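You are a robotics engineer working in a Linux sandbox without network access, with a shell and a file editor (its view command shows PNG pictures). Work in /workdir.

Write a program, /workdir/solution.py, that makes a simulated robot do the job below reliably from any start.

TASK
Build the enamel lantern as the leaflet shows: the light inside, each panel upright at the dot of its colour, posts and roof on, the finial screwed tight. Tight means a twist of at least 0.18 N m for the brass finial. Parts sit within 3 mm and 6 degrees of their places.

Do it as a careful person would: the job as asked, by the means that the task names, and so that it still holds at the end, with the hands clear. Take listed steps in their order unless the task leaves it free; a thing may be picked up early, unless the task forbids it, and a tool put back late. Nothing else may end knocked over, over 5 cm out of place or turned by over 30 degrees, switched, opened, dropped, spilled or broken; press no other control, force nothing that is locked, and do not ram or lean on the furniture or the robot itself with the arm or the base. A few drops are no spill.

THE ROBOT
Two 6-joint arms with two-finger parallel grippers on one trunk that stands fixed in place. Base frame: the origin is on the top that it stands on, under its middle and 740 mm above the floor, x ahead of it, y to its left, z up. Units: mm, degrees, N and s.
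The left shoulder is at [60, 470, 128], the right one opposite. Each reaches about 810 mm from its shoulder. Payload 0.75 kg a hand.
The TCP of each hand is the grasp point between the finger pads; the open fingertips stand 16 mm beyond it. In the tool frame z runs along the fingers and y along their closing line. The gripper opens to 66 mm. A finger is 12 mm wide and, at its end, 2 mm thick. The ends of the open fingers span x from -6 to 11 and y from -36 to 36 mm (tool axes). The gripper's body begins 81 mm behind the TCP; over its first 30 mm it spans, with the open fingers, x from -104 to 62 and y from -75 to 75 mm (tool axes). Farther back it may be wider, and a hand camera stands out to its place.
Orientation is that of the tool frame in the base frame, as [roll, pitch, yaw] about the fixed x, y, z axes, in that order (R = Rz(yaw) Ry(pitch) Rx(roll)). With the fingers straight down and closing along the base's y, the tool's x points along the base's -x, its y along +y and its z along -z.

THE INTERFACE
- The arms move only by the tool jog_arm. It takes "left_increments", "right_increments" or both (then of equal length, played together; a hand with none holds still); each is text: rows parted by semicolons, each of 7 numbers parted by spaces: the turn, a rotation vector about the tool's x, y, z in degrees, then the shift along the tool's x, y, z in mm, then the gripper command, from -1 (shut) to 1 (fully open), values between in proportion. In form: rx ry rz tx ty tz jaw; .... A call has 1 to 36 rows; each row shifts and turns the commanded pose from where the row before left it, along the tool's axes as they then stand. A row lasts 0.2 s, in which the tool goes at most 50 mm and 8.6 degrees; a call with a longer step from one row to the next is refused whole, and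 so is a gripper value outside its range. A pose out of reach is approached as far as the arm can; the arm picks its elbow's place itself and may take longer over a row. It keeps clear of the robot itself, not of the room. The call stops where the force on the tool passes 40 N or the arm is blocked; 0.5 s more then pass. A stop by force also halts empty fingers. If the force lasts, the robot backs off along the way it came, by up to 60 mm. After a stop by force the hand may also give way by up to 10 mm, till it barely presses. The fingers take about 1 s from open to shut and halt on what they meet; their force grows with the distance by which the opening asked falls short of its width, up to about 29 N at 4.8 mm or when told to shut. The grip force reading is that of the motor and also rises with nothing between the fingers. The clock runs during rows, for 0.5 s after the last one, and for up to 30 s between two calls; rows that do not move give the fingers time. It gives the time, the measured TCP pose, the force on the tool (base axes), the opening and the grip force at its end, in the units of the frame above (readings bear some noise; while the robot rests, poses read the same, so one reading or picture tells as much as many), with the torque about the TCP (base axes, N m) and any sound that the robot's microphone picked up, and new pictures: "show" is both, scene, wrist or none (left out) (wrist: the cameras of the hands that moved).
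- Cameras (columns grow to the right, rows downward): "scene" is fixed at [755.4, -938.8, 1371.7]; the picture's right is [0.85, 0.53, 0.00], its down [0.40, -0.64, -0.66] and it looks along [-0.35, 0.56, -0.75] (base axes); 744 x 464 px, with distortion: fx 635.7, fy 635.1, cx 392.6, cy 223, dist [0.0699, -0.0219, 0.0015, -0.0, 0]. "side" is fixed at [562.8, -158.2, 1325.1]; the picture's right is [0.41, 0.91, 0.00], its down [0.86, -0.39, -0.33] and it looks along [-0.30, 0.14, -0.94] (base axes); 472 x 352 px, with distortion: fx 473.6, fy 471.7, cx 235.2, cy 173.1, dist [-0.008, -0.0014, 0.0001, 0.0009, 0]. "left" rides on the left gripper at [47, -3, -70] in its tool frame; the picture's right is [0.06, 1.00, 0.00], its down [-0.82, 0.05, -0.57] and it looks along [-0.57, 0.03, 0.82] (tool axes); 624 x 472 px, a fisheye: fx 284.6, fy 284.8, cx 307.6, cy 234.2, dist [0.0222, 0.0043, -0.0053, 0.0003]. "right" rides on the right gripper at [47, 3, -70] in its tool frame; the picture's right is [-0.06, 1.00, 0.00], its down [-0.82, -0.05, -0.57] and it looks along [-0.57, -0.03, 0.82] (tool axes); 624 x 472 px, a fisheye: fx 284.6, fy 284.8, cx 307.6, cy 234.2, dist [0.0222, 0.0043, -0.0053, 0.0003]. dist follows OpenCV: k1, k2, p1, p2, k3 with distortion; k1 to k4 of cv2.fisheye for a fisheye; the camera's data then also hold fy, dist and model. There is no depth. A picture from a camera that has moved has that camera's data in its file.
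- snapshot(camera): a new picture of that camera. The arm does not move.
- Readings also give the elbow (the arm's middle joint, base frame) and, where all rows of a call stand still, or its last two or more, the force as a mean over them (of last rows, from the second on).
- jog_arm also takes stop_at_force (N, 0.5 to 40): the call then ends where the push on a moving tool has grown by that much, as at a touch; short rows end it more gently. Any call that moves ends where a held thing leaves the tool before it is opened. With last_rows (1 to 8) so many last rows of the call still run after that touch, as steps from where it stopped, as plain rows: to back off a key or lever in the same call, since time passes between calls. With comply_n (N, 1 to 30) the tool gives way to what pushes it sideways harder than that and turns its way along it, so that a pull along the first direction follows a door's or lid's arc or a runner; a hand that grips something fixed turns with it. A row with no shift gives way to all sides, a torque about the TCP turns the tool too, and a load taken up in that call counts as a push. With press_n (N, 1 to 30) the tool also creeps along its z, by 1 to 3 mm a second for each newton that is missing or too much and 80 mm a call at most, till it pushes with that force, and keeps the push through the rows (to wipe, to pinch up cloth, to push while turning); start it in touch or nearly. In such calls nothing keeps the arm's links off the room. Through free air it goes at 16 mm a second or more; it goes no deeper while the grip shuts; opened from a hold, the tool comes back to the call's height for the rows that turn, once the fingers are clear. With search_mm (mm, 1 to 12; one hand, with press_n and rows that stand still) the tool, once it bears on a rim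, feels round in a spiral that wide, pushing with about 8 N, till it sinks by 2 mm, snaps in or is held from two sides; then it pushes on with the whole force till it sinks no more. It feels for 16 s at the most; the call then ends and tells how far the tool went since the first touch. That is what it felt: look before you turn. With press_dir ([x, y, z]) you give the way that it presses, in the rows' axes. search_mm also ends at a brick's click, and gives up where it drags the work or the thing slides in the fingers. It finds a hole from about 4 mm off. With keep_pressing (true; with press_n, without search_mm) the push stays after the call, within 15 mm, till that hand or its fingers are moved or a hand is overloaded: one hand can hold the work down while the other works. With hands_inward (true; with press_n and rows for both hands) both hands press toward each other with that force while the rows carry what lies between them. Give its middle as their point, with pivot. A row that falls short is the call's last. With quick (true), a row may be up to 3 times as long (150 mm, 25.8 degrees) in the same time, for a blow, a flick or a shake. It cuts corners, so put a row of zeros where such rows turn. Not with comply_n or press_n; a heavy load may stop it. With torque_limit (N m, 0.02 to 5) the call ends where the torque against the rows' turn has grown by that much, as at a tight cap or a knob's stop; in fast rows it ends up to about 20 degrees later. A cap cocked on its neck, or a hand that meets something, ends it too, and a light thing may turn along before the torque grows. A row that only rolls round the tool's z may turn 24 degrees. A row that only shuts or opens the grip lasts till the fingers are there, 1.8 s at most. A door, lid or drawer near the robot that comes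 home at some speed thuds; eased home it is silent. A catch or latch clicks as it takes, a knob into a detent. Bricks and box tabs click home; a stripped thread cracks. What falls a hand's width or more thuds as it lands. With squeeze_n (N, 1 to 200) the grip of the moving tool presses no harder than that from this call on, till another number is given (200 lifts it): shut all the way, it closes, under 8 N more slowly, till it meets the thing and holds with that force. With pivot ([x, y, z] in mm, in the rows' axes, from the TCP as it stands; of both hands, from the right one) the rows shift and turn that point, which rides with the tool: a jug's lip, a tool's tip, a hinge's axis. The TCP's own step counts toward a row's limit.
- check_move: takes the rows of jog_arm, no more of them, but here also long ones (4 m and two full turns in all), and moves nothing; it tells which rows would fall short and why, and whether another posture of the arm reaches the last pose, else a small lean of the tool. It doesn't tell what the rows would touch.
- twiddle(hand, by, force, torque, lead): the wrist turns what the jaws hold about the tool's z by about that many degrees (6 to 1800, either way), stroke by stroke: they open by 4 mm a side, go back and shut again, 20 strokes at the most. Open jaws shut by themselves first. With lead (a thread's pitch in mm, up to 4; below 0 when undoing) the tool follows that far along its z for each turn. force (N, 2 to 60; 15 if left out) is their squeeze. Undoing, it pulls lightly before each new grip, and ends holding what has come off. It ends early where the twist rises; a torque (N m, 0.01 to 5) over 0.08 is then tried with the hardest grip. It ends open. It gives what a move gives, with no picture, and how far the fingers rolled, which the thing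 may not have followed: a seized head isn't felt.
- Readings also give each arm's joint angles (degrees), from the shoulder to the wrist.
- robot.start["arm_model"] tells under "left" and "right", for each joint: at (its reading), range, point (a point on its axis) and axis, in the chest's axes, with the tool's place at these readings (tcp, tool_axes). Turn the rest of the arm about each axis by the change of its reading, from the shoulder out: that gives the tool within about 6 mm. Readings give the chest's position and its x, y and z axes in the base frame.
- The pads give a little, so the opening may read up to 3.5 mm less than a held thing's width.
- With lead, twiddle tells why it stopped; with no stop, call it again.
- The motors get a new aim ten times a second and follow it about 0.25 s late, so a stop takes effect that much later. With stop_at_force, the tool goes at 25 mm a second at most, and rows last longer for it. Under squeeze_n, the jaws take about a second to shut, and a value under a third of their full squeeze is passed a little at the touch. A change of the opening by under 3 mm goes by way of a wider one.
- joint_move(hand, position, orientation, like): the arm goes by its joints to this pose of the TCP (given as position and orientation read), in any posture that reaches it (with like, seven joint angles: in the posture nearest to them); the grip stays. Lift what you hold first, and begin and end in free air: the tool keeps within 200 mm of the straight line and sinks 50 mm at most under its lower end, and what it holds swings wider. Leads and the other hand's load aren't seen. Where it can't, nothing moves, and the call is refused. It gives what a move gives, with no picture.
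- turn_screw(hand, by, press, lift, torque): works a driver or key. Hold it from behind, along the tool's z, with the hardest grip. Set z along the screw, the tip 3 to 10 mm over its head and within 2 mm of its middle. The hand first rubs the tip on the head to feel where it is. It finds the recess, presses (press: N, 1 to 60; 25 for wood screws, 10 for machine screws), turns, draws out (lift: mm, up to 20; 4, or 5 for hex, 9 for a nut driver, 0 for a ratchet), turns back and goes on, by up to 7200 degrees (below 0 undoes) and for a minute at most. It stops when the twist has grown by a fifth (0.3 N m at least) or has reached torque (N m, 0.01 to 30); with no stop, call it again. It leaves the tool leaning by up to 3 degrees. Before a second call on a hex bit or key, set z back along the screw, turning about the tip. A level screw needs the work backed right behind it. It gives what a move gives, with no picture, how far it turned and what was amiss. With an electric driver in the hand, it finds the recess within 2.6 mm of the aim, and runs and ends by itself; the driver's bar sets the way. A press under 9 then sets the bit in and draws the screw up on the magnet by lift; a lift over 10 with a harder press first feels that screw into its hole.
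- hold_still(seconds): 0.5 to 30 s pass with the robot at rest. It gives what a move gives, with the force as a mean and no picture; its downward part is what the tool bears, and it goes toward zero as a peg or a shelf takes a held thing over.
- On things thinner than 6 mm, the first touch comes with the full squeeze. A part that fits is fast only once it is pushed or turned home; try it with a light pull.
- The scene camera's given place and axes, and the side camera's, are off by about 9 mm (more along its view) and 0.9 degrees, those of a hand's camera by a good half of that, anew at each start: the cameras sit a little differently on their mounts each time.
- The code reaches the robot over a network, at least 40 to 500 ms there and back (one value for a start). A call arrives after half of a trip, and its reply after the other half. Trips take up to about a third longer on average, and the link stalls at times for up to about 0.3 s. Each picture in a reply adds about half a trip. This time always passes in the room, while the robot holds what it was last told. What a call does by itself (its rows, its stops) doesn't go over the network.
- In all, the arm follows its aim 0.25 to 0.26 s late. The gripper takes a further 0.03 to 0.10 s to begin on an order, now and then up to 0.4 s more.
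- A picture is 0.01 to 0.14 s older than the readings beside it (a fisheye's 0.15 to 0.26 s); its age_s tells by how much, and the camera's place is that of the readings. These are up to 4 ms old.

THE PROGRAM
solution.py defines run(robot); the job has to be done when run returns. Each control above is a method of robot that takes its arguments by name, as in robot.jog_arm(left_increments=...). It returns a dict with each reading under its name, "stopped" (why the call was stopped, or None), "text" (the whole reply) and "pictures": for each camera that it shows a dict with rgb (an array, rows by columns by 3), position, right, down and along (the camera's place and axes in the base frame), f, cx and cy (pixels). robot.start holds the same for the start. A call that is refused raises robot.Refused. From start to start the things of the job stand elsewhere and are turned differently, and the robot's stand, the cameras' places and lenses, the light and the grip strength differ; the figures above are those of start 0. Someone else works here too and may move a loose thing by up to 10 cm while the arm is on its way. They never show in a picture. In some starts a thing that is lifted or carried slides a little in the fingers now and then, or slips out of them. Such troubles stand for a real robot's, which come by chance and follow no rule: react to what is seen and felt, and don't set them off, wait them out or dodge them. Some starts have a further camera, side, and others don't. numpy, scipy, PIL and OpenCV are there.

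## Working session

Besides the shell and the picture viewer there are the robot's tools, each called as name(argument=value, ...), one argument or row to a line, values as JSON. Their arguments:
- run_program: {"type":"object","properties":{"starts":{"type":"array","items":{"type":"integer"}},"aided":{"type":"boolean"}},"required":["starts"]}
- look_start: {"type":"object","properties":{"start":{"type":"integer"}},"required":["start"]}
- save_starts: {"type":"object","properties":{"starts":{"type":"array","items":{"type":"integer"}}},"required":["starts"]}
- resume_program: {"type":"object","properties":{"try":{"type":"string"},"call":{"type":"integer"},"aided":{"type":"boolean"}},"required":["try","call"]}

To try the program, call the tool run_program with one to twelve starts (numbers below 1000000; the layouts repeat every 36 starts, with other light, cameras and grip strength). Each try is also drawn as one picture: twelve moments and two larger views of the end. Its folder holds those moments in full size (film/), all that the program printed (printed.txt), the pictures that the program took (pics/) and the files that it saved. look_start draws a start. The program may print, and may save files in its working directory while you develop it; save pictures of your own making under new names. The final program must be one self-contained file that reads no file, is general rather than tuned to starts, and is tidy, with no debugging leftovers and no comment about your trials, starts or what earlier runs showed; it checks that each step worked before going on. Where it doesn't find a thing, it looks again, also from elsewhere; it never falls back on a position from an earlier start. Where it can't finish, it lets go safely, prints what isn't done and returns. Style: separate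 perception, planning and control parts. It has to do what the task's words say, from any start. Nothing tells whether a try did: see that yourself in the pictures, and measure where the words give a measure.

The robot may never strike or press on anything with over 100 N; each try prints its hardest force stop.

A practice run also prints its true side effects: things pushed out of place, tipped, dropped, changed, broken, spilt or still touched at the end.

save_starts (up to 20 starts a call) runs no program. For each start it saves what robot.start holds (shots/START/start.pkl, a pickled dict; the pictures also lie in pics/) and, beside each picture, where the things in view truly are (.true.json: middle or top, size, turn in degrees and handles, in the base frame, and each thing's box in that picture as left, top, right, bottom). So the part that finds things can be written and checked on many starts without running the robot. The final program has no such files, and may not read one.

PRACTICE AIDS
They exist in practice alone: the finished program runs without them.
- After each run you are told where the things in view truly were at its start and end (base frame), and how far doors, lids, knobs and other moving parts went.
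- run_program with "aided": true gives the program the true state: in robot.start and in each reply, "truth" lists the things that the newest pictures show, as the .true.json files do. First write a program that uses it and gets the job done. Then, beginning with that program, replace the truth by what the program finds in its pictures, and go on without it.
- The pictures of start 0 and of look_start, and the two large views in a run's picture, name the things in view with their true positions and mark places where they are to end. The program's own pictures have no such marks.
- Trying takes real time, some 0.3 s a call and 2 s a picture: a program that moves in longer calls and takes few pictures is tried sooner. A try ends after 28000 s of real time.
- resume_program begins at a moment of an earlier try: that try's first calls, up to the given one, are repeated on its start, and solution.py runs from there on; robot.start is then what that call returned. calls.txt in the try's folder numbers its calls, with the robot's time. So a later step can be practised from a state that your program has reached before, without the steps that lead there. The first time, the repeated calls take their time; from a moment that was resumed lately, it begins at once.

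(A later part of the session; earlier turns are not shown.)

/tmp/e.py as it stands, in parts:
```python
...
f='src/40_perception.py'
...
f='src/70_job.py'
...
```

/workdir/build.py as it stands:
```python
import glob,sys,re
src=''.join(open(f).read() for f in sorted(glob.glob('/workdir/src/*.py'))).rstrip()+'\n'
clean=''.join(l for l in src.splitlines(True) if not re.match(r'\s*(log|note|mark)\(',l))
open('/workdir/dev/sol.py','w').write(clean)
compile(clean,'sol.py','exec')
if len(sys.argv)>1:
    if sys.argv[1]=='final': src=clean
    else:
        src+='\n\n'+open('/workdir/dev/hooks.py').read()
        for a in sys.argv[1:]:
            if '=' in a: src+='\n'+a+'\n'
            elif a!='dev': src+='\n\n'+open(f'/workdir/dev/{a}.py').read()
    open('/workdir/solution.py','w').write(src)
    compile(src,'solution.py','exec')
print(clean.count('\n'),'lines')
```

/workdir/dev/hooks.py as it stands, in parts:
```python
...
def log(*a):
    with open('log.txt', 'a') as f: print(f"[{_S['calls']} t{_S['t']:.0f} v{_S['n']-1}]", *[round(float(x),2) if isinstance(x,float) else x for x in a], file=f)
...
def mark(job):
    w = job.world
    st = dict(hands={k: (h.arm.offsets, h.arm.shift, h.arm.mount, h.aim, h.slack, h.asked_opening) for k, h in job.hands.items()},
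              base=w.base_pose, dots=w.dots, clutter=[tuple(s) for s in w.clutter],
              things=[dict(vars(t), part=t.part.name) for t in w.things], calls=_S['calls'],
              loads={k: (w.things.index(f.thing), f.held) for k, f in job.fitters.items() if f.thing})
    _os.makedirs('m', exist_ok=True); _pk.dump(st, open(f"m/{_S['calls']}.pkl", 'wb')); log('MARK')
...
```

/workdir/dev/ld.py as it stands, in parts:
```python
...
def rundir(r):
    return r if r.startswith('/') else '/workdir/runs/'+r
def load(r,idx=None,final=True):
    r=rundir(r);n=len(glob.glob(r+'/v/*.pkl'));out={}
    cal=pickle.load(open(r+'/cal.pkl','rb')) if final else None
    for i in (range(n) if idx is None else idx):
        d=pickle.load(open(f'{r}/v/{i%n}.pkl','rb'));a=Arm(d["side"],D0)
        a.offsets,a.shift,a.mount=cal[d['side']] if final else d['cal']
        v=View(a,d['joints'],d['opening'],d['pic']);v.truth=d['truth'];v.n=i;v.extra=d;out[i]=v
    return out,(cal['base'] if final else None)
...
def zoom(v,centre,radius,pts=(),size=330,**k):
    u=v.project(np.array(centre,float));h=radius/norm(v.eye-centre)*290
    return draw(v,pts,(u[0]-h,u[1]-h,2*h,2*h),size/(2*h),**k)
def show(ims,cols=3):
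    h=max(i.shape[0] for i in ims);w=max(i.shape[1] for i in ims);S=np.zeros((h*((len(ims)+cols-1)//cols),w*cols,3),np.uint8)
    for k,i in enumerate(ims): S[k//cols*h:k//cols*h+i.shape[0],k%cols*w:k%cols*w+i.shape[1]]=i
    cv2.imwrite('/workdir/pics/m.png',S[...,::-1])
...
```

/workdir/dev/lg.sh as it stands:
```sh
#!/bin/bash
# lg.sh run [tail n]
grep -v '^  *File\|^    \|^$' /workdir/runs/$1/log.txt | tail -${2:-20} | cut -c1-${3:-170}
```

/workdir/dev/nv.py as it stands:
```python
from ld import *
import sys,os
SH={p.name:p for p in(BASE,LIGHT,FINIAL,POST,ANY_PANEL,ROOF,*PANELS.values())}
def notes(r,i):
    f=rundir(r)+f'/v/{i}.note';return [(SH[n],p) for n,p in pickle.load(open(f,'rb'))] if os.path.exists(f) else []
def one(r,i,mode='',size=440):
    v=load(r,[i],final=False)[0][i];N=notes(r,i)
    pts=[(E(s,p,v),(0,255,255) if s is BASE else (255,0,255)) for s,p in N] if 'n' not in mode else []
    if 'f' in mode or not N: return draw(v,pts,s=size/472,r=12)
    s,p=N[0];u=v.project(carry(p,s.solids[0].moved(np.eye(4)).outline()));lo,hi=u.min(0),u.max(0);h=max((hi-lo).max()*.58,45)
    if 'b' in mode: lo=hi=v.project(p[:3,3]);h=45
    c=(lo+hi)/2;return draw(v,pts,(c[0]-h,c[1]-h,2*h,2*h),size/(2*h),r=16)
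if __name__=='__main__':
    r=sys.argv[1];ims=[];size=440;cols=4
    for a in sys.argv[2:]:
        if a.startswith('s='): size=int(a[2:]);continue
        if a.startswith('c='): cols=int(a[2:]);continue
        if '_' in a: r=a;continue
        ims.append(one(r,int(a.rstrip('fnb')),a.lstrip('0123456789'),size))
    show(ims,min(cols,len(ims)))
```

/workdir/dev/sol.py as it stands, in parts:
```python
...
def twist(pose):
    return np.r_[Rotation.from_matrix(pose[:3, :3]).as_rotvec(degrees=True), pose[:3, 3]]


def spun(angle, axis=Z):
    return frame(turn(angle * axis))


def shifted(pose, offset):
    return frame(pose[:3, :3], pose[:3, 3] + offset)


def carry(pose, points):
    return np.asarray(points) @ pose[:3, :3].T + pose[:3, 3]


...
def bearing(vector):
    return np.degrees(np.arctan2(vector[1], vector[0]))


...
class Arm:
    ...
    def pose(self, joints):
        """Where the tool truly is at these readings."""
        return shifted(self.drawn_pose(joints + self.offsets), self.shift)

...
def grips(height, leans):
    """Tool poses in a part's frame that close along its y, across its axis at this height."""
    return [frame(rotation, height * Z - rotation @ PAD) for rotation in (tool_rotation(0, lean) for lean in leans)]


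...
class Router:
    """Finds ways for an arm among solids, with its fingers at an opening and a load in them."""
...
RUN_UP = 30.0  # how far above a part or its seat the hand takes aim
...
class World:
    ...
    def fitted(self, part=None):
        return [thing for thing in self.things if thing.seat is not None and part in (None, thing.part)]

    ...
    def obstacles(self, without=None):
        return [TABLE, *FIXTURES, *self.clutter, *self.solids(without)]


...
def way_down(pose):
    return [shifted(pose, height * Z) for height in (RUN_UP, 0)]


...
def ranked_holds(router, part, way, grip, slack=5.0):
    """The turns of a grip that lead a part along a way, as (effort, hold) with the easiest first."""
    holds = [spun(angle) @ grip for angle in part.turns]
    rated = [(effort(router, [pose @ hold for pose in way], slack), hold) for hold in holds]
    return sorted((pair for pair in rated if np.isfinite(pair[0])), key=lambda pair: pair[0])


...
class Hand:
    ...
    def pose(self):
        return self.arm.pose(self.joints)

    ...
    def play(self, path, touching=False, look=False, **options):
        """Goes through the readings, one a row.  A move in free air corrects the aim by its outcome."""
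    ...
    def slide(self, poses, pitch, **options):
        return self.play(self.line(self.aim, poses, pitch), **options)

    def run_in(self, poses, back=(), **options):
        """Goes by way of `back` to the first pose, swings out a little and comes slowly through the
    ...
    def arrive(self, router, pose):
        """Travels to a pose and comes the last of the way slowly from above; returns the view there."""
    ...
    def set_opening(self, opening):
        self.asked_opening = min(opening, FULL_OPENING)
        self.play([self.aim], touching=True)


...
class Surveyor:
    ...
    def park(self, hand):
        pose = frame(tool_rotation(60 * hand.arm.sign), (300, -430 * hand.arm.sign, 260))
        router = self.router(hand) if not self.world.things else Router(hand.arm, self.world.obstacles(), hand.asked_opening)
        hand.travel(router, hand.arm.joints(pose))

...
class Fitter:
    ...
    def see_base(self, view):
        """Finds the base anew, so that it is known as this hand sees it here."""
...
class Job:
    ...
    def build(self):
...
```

View /workdir/pics/m.png

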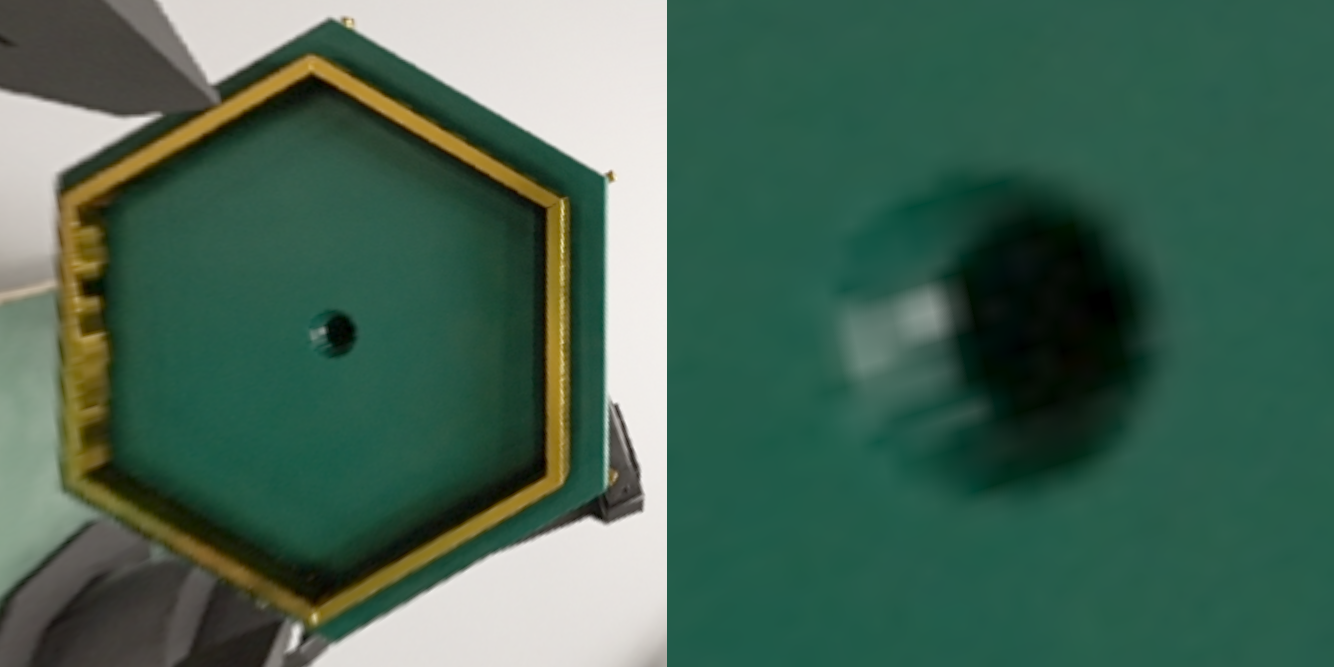

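```bash
cd /workdir && ls runs; for r in 013_start6 014_start6 015_start6; do echo $r; grep -h "LEANS\|RELEASED\|home\| insert" runs/$r/log.txt | cut -c1-150; done; python3 - <<'E'
import pickle,glob
d=pickle.load(open('/workdir/runs/015_start6/v/3.pkl','rb'))
for t in d['truth']: 
    if 'panel' in t['name'] or 'base' in t['name']: print(t)
E
```

```text
003_start11
004_start11
005_start11
005_start3
006_start11
006_start20
006_start3
007_start22
007_start29
007_start4
008_start25
009_start16
009_start24
009_start3
009_start7
010_start24
010_start28
010_start5
011_start0
011_start4
012_start0
012_start16
012_start6
013_start0
013_start4
013_start6
014_start6
015_start6
016_start6
017_start6
018_start6
013_start6
[35 t132 v30]  insert light 1.03 4 [53.7  33.66 86.   50.11 67.16 69.17] 42.81
[40 t159 v34]    home [ 0.24 -0.01 -0.04 -0.43  0.84 -0.41] [3.6, 3.3, 3.8]
[42 t164 v35]   RELEASED 0.77 65.93 [ 0.01 -1.41 -4.47  0.68  0.67 -0.53]
[47 t182 v37]  insert teal panel 1.72 4 [ 71.11  39.43  48.51   3.16  84.19 -10.73] 8.79
[51 t202 v41]    home [-0.01 -0.1   0.57  0.3  -0.25 -2.03] [5.3, 13.8, 1.5]
[53 t207 v42]   RELEASED 0.88 116.41 [-0.13  0.79 -0.07  0.07 -0.18 -2.13]
[58 t224 v44]  insert yellow panel 2.01 4 [ 77.39  38.69  49.38   0.19  93.5  -64.45] 2.23
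[62 t246 v48]    home [ 0.28 -0.24  0.06 -0.66 -0.68 -2.35] [2.5, 14.7, 1.4]
[64 t250 v49]   RELEASED 0.82 118.27 [-0.01  0.69  0.09 -0.53 -0.63 -2.12]
[69 t268 v51]  insert blue panel 2.4 4 [67.69 36.49 53.7  -3.81 84.85 46.16] 8.57
[73 t288 v55]    home [-0.08 -0.47 -0.05  0.81 -0.82 -2.  ] [0.6, 0.8, 7.0]
[75 t293 v56]   RELEASED 0.87 109.76 [ 0.33  0.55  0.21  0.2  -0.54 -1.83]
[80 t311 v58]  insert blue panel 1.14 4 [72.87 27.76 67.75  8.58 90.12 50.81] 7.96
[84 t331 v62]    home [-0.2   0.16  0.22 -0.21 -0.18 -1.31] [1.3, 4.8, 5.9]
[86 t336 v63]   RELEASED 0.5 60.49 [ 0.41  0.54 -0.01 -4.87  1.2  18.22]
[91 t353 v65]  insert yellow panel 1.44 4 [60.27 26.4  70.98 10.25 82.5  97.59] 8.06
[95 t374 v69]    home [-0.21  0.08 -0.09 -0.44  0.05 -1.56] [4.6, 7.0, 3.0]
[97 t378 v70]   RELEASED 0.72 98.38 [ 0.04  0.79 -0.02 -1.46  0.43 -2.85]
[102 t394 v72]  insert teal panel 1.49 4 [ 68.54  13.94  90.13   4.17  67.23 -13.71] 9.67
[106 t415 v76]    home [-0.05  0.16  0.43 -1.88 -0.43 -1.26] [2.3, 4.4, 9.2]
[108 t420 v77]   RELEASED 0.69 96.93 [ 0.1   3.7   0.15 -0.2   0.45 -9.17]
[114 t442 v79]  insert post 1.71 4 [55.63 39.04 58.55 39.27 85.16 83.21] 40.05
014_start6
[115 t444 v1]  insert post [ 60.41  32.37  65.3   28.11  74.51 -78.63] 29.85
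[119 t466 v5]    home [-0.25  0.62 -0.09 -0.76 -1.68  7.85] [-4.1, 6.0, -0.6]
[121 t470 v6]   RELEASED 0.53309584 [-1.12 -1.16  0.35 -0.72  1.22 -0.91]
[126 t492 v8]  insert post [ 61.61  30.58  63.84   4.87  80.56 -41.62] 8.87
[130 t515 v12]    home [ 0.25 -0.1  -0.09 -0.25  0.19  9.91] [-1.7, 3.2, -0.1]
015_start6
[110 t418 v-1] LEANS {10: 0, 250: -2, 320: 7, 200: -6, 80: -7, 140: 0}
[115 t442 v1]  insert post [ 80.61  32.55  65.13 -31.29  74.85  74.66] 30.55
[120 t469 v5]    home [ 0.29 -0.28 -0.12  0.33  0.79 12.3 ] [0.7, -1.4, 3.4]
[122 t473 v6]   RELEASED 0.41 [ 0.98 -0.35 -0.13 -0.66 -0.22 -0.68]
[127 t496 v8]  insert post [ 62.68  29.62  65.01   3.84  79.78 -40.58] 9.07
[131 t519 v12]    home [-0.26 -0.04  0.37  0.85  0.99 11.88] [4.4, -8.9, 0.9]
[133 t523 v13]   RELEASED 0.49522156 [ 0.47 -0.25  0.05  0.71 -0.07 -0.29]
[138 t544 v15]  insert post [79.07 28.96 66.47 -8.17 77.56 38.3 ] 10.76
[142 t566 v19]    home [ 0.08  0.28 -0.2   0.49 -2.84 11.92] [2.0, -11.0, 1.3]
[144 t571 v20]   RELEASED 0.58 [-0.13  0.55  0.07 -0.18 -0.01 -0.47]
[149 t590 v22]  insert post [62.34 22.9  76.12  0.5  84.58 19.38] 2.87
[152 t609 v24] LEANS {10: 0, 250: -4, 320: 7, 200: -6, 80: -7, 140: 0}
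[156 t638 v28] LEANS {10: 0, 250: -6, 320: 7, 200: -6, 80: -7, 140: 0}
{'name': 'lantern base', 'centre': [222.0, 13.0, 94.0], 'size': [188.0, 163.0, 187.0], 'yaw': -10.0, 'tilt': 0, 'foot_top_z': [0.0, 187.0]}
{'name': 'blue crane panel', 'centre': [276.0, 32.0, 75.0], 'size': [46.0, 6.0, 114.0], 'yaw': 110.0, 'tilt': 0, 'foot_top_z': [18.0, 132.0]}
{'name': 'teal pine panel', 'centre': [212.0, -41.0, 75.0], 'size': [46.0, 6.0, 114.0], 'yaw': 170.0, 'tilt': 3, 'foot_top_z': [18.0, 132.0]}
{'name': 'yellow blossom panel', 'centre': [271.0, -28.0, 75.0], 'size': [46.0, 6.0, 114.0], 'yaw': 50.0, 'tilt': 7, 'foot_top_z': [18.0, 132.0]}
{'name': 'blue crane panel', 'centre': [174.0, -5.0, 75.0], 'size': [46.0, 6.0, 114.0], 'yaw': 110.0, 'tilt': 7, 'foot_top_z': [18.0, 132.0]}
{'name': 'teal pine panel', 'centre': [230.0, 63.0, 75.0], 'size': [46.0, 6.0, 114.0], 'yaw': 170.0, 'tilt': 7, 'foot_top_z': [18.0, 132.0]}
{'name': 'yellow blossom panel', 'centre': [178.0, 49.0, 75.0], 'size': [46.0, 6.0, 114.0], 'yaw': -129.0, 'tilt': 0, 'foot_top_z': [18.0, 132.0]}
```

```bash
cd /workdir/dev && cat > t43.py <<'E'
from ld import *
import sys
r=rundir(sys.argv[1]);n=len(glob.glob(r+'/v/*.pkl'));b=None;last=None
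for i in range(n):
    d=pickle.load(open(f'{r}/v/{i}.pkl','rb'));T=d['truth']
    if not T: continue
    for t in T:
        if 'base' in t['name']: b=np.array(t['centre']);by=t['yaw']
    if b is None: continue
    o=[]
    for t in T:
        e=np.array(t['centre'])-b
        if 'panel' in t['name'] and norm(e[:2])<70 and t['centre'][2]<80: o.append((int(round(((bearing(e)-by)%360-30)/60))%6,round(norm(e[:2])-57.15),t['tilt'],int(t['centre'][2])))
    o.sort()
    if o!=last: print(i,round(d['t']),b[:2],by,o)
    last=o
E
for r in 013_start6 013_start4 013_start0 012_start6 012_start16 012_start0; do echo $r; python3 t43.py $r; done
```

```text
013_start6
013_start4
013_start0
012_start6
012_start16
012_start0
```

```bash
cd /workdir && cat > dev/x3.py <<'E'
def straighten(f, thing):
    hand, w = f.hand, f.world
    hand.asked_opening = 42
    router = Router(hand.arm, w.obstacles(thing), 42)
    opts = [(c + 0.1 * k, h) for k, g in enumerate(grips(105, (0, 10, -10, 20, -20, 30, -30))) for c, h in ranked_holds(router, thing.part, way_down(thing.pose), spun(90) @ g, 3)]
    hold = min(opts, key=lambda o: o[0])[1]
    view = hand.arrive(f.router(), way_down(thing.pose @ hold)[0])
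    f.see_base(view)
    hand.run_in(way_down(thing.pose @ hold), look=True)
    log('at', twist(inv(thing.pose) @ hand.pose @ inv(hold)))
    hand.set_opening(8)
    hand.play([hand.aim], look=True); log('closed', hand.opening)
    hand.set_opening(24)
    hand.slide([shifted(hand.pose, RUN_UP * Z)], 5, look=True)
def resumed(job):
    w, L, R = job.world, job.hands['left'], job.hands['right']; f = job.fitters['right']
    for thing in w.fitted():
        if isinstance(thing.part, Panel):
            log('PANEL', bearing(thing.pose[:3, 3] - w.base_pose[:3, 3]) % 360)
            straighten(f, thing)
    R.robot.hold_still(seconds=25)
    R.play([R.aim], look=True)
    job.surveyor.park(R)
    mark(job)
    job.build()
    L.play([L.aim], look=True)
E
python3 build.py x3 "RESUME='013_start6:109'"
```

```text
1696 lines
```

resume_program(
  try="013_start6",
  call=109,
  aided=true,
)

```text
start 6: the program ran to its end; ended at 487 s after 22 calls; force stops 0; side effects: none; picture: runs/019_start6/film.png
truly, at the start (base frame, mm): lantern base middle [222.0, 13.0, 94.0], turned -10.0 degrees; blue crane panel middle [200.0, -280.0, 67.0], turned 90.0 degrees; teal pine panel middle [125.0, -190.0, 67.0], turned 90.0 degrees; yellow blossom panel middle [50.0, -280.0, 67.0], turned 90.0 degrees; blue crane panel middle [50.0, -190.0, 67.0], turned 90.0 degrees; teal pine panel middle [200.0, -190.0, 67.0], turned 90.0 degrees; yellow blossom panel middle [125.0, -280.0, 67.0], turned 90.0 degrees; red lantern post middle [95.0, 195.0, 63.0], turned 90.0 degrees; red lantern post middle [95.0, 255.0, 63.0], turned 90.0 degrees; red lantern post middle [95.0, 315.0, 63.0], turned 90.0 degrees; red lantern post middle [40.0, 195.0, 63.0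], turned 90.0 degrees; red lantern post middle [40.0, 255.0, 63.0], turned 90.0 degrees; red lantern post middle [40.0, 315.0, 63.0], turned 90.0 degrees; cream ring light middle [246.0, -259.0, 29.0], turned 144.0 degrees; green lantern roof middle [220.0, 255.0, 34.0], turned 90.0 degrees; brass finial middle [327.0, -126.0, 20.0], turned 134.0 degrees
truly, at the end (base frame, mm): lantern base middle [222.0, 13.0, 94.0], turned -10.0 degrees; blue crane panel middle [276.0, 32.0, 75.0], turned 110.0 degrees; teal pine panel middle [212.0, -40.0, 75.0], turned 170.0 degrees; yellow blossom panel middle [266.0, -24.0, 75.0], turned 50.0 degrees; blue crane panel middle [174.0, -5.0, 75.0], turned 110.0 degrees; teal pine panel middle [230.0, 63.0, 75.0], turned 170.0 degrees; yellow blossom panel middle [178.0, 49.0, 75.0], turned -129.0 degrees; red lantern post middle [95.0, 195.0, 63.0], turned 90.0 degrees; red lantern post middle [95.0, 255.0, 63.0], turned 90.0 degrees; red lantern post middle [95.0, 315.0, 63.0], turned 90.0 degrees; red lantern post middle [40.0, 195.0, 63.0], turned 90.0 degrees; red lantern post middle [40.0, 255.0, 63.0], turned 90.0 degrees; red lantern post middle [40.0, 315.0, 63.0], turned 90.0 degrees; cream ring light middle [221.0, 12.0, 37.0], turned 68.0 degrees; green lantern roof middle [220.0, 255.0, 34.0], turned 90.0 degrees; brass finial middle [327.0, -126.0, 20.0], turned 134.0 degrees
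```

```bash
cd /workdir/dev && ./lg.sh 019_start6 50; python3 t43.py 019_start6
```

```text
[109 t0 v-1] PANEL 320.56
[110 t422 v-1] LEANS {10: 0, 250: -2, 320: 7, 200: -6, 80: -7, 140: 0}
[111 t426 v0]   base 0.54 84.45 [-0.14  0.19 -0.36  0.42  0.48 -1.23]
[112 t432 v1] at [ 0.15  0.15  0.32 -0.87 -0.63  0.08]
[113 t433 v1] LEANS {10: 0, 250: -2, 320: 0, 200: -6, 80: -7, 140: 0}
[114 t435 v2] closed 8.2
[116 t439 v3] PANEL 139.87
[118 t447 v4]   base 0.71 109.66 [ 0.22 -0.53  0.17 -0.25 -0.51  0.95]
[119 t452 v5] at [-0.02  0.2   0.08  0.96  0.66 -0.22]
[121 t456 v6] closed 8.3
[123 t460 v7] PANEL 20.31
[126 t474 v8]   base 0.81 113.17 [ 0.13 -0.13  0.28  0.4   0.55 -1.07]
[127 t480 v9] at [-0.08  0.18  0.08 -0.51 -0.42 -0.75]
[129 t483 v10] closed 8.5
[131 t487 v11] PANEL 80.55
[131 t487 v11] EXC Traceback (most recent call last):
ValueError: min() iterable argument is empty
[131 t487 v11] END real 121 cpu 1
0 426 [222.  13.] -10.0 [(0, 0, 0, 75), (1, -7, 7, 75), (2, 0, 0, 75), (3, -6, 7, 75), (4, -2, 3, 75), (5, 7, 7, 75)]
2 435 [222.  13.] -10.0 [(0, 0, 0, 75), (1, -7, 7, 75), (2, 0, 0, 75), (3, -6, 7, 75), (4, -2, 3, 75), (5, 0, 0, 75)]
7 460 [222.  13.] -10.0 [(0, 0, 0, 75), (1, -7, 7, 75), (2, 0, 0, 75), (3, -6, 7, 75), (4, -3, 3, 75), (5, 0, 0, 75)]
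```

```bash
cd /workdir/dev && grep -n "" ../runs/015_start6/log.txt | sed -n '52,100p' | cut -c1-130; cat t37.py
```

```text
52:[138 t544 v15]   held 14.8 0.41 [ 22.73  -0.11 107.45] [-0.3   0.44 -0.25]
53:[138 t544 v15]  insert post [79.07 28.96 66.47 -8.17 77.56 38.3 ] 10.76
54:[139 t550 v16]   held 14.8 0.45 [ 21.99   0.21 108.54] [ 0.2  -0.08 -0.93]
55:[139 t550 v16]   base 0.77 160.35 [ 0.17 -0.31 -0.21  0.78  0.76 -0.77]
56:[139 t550 v16]    seen [-0.56  0.12  0.85 12.94  4.29 46.23]
57:[140 t556 v17]    rehearsed [ 0.29  0.18 -0.16 -0.82  0.46 26.89]
58:[140 t556 v17]   held 14.8 0.39 [ 21.84  -0.04 108.89] [-0.19  0.02 -0.32]
59:[140 t556 v17]   base 0.7 129.6 [-0.04  0.25 -0.07  0.16 -0.02 -0.08]
60:[140 t556 v17]    seen [ 0.14  0.28 -0.12 -0.17  0.77 26.36]
61:[141 t564 v18]    tried [ 0.12 -0.11  0.17 -0.42  0.25 15.6 ] [1.4, -7.4, 1.9]
62:[141 t564 v18]   held 14.8 0.53 [ 26.68   0.33 108.34] [-1.41  2.8  -0.36]
63:[141 t564 v18]   base 0.67 120.71 [-0.08 -0.12  0.01  0.34 -0.14  0.31]
64:[141 t564 v18]    seen [-3.09 -0.05  0.18 -0.49 -4.68 15.06]
65:[142 t566 v19]    home [ 0.08  0.28 -0.2   0.49 -2.84 11.92] [2.0, -11.0, 1.3]
66:[142 t566 v19]   held 14.8 0.48 [ 28.08   0.9  108.35] [-0.21  1.12 -0.34]
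67:[142 t566 v19]   base 0.67 115.41 [-0.04 -0.03 -0.15 -0.26  0.4   0.06]
68:[142 t566 v19]    seen [-1.03  0.63 -0.01 -0.35 -3.61 11.56]
69:[144 t571 v20]   base 0.71 128.58 [-0.06 -0.04  0.08 -0.16  0.01 -0.52]
70:[144 t571 v20]   RELEASED 0.58 [-0.13  0.55  0.07 -0.18 -0.01 -0.47]
71:[144 t571 v20] MARK
72:[144 t571 v20] plans [2.05 3.07 3.24]
73:[146 t580 v21] pick post 0.53 [-0.03 -0.24 -0.    0.52  2.29 -1.74]
74:[147 t586 v21]   at grasp [-0.02 -0.18  0.08  0.24 -0.59 -1.28]
75:[149 t590 v22]   held 14.6 0.48 [ -0.35   1.25 109.1 ] [-2.95 -0.71  0.4 ]
76:[149 t590 v22]  insert post [62.34 22.9  76.12  0.5  84.58 19.38] 2.87
77:[150 t595 v23]   held 14.6 0.43 [  1.01   0.88 109.03] [0.65 0.19 0.14]
78:[150 t595 v23]   base 0.68 104.47 [-0.58  1.16  0.26 -1.36 -2.18  0.17]
79:[150 t595 v23]    seen [ 2.02 -0.79 -0.16 13.88 -0.06 50.91]
80:[151 t601 v24]    rehearsed [-0.1  -0.26  0.   -1.09  1.34 27.03]
81:[151 t601 v24]   held 14.6 0.5 [  5.24   1.14 109.51] [ 2.6  -0.16 -0.33]
82:[151 t601 v24]   base 0.76 113.45 [ 0.22 -0.75  0.15  1.21  0.42  0.61]
83:[151 t601 v24]    seen [ 2.28  0.33 -0.13 -1.32  5.21 25.22]
84:[152 t609 v24] LEANS {10: 0, 250: -4, 320: 7, 200: -6, 80: -7, 140: 0}
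85:[152 t609 v25]    tried [-1.5   0.53  0.13 -2.54 -6.95 24.72] [3.3, -4.3, 16.1]
86:[152 t609 v25]   held 14.7 0.44 [  4.35   2.67 109.17] [-0.46 -0.94  0.33]
87:[152 t609 v25]   base 0.76 125.95 [ 0.41 -0.4  -0.21 -0.13 -0.05  0.11]
88:[152 t609 v25]    seen [-2.36 -0.01  0.43 -0.47 -7.15 24.54]
89:[153 t616 v26]    rehearsed [ 0.14  0.16  0.06 -2.6  -0.39 24.76]
90:[153 t616 v26]   held 14.6 0.52 [  0.04   1.04 109.25] [-2.43  0.97 -0.03]
91:[153 t616 v26]   base 0.74 126.12 [ 0.05 -0.24 -0.08  0.41 -0.08  0.49]
92:[153 t616 v26]    seen [-2.35  1.37  0.26 -4.42 -4.48 23.98]
93:[154 t624 v27]    tried [-1.21  0.32 -0.23 -1.39 -4.58 23.42] [3.4, -4.1, 15.2]
94:[154 t624 v27]   held 14.6 0.48 [  4.25   2.34 108.98] [ 2.37 -0.8   0.43]
95:[154 t624 v27]   base 0.75 117.03 [ 0.19 -0.22 -0.05  0.02  0.17 -0.29]
96:[154 t624 v27]    seen [ 0.97 -0.27 -0.24  0.13 -0.32 23.8 ]
97:[155 t631 v28]    rehearsed [-0.01  0.08 -0.19 -0.97 -0.56 25.07]
98:[155 t631 v28]   held 14.6 0.48 [  1.97   1.06 108.88] [-1.35  0.8   0.13]
99:[155 t631 v28]   base 0.76 121.48 [ 0.06  0.06  0.   -0.49  0.12 -0.02]
100:[155 t631 v28]    seen [-1.41  0.83 -0.14 -1.83 -2.91 25.3 ]
from ld import *
from nv import notes,SH
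import re,sys
def parts(part,pose,v):
    c=picture_score(part,pose[None],v)[0] if part.picture is not None else marks_score(part,pose[None],[v],[v.field])[0]
    return f'{c:.2f}/{outline_score(part,pose[None],v,[])[0]:.2f}'
for r in sys.argv[1:]:
    out=''
    for l in open(rundir(r)+'/log.txt'):
        m=re.match(r'\[\d+ t\d+ v(\d+)\] pick (\w+( panel)?)',l)
        if m:
            part=SH[m[2]];held=None;i=int(m[1]);v=load(r,[i],final=False)[0][i];g=notes(r,i)[0][1]
            tw=np.array(l[l.rindex('[')+1:l.rindex(']')].split(),float);g0=g@inv(motion(tw))
            s,p=track(part,g0,v,part.slop);print(out);out=f'{r[-2:]} {i} {m[2][:6]} {parts(part,p,v)} {twist(inv(g0)@p)[[1,3,4,5]].round(1)}'
        m=re.match(r'\[\d+ t\d+ v(\d+)\]\s+held',l)
        if m:
            i=int(m[1]);v=load(r,[i],final=False)[0][i]
            if held is None: held=squared(part,inv(v.tool)@notes(r,i)[0][1])
            s,held=fit_held(part,held,v);out+=f' | {parts(part,v.tool@held,v)} '+','.join(f'{x:.1f}' for x in held[:3,3])
    print(out)
```

```bash
cd /workdir/dev && cat > t44.py <<'E'
from nv import *
r='015_start6';ims=[]
for i in (22,23,24,25,15,17,18,3):
    v=load(r,[i],final=False)[0][i];s,p=notes(r,i)[0]
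    ims.append(zoom(v,carry(p,25*Z),32,[],330))
show(ims,4)
E
python3 t44.py
```

```text
(no output)
```

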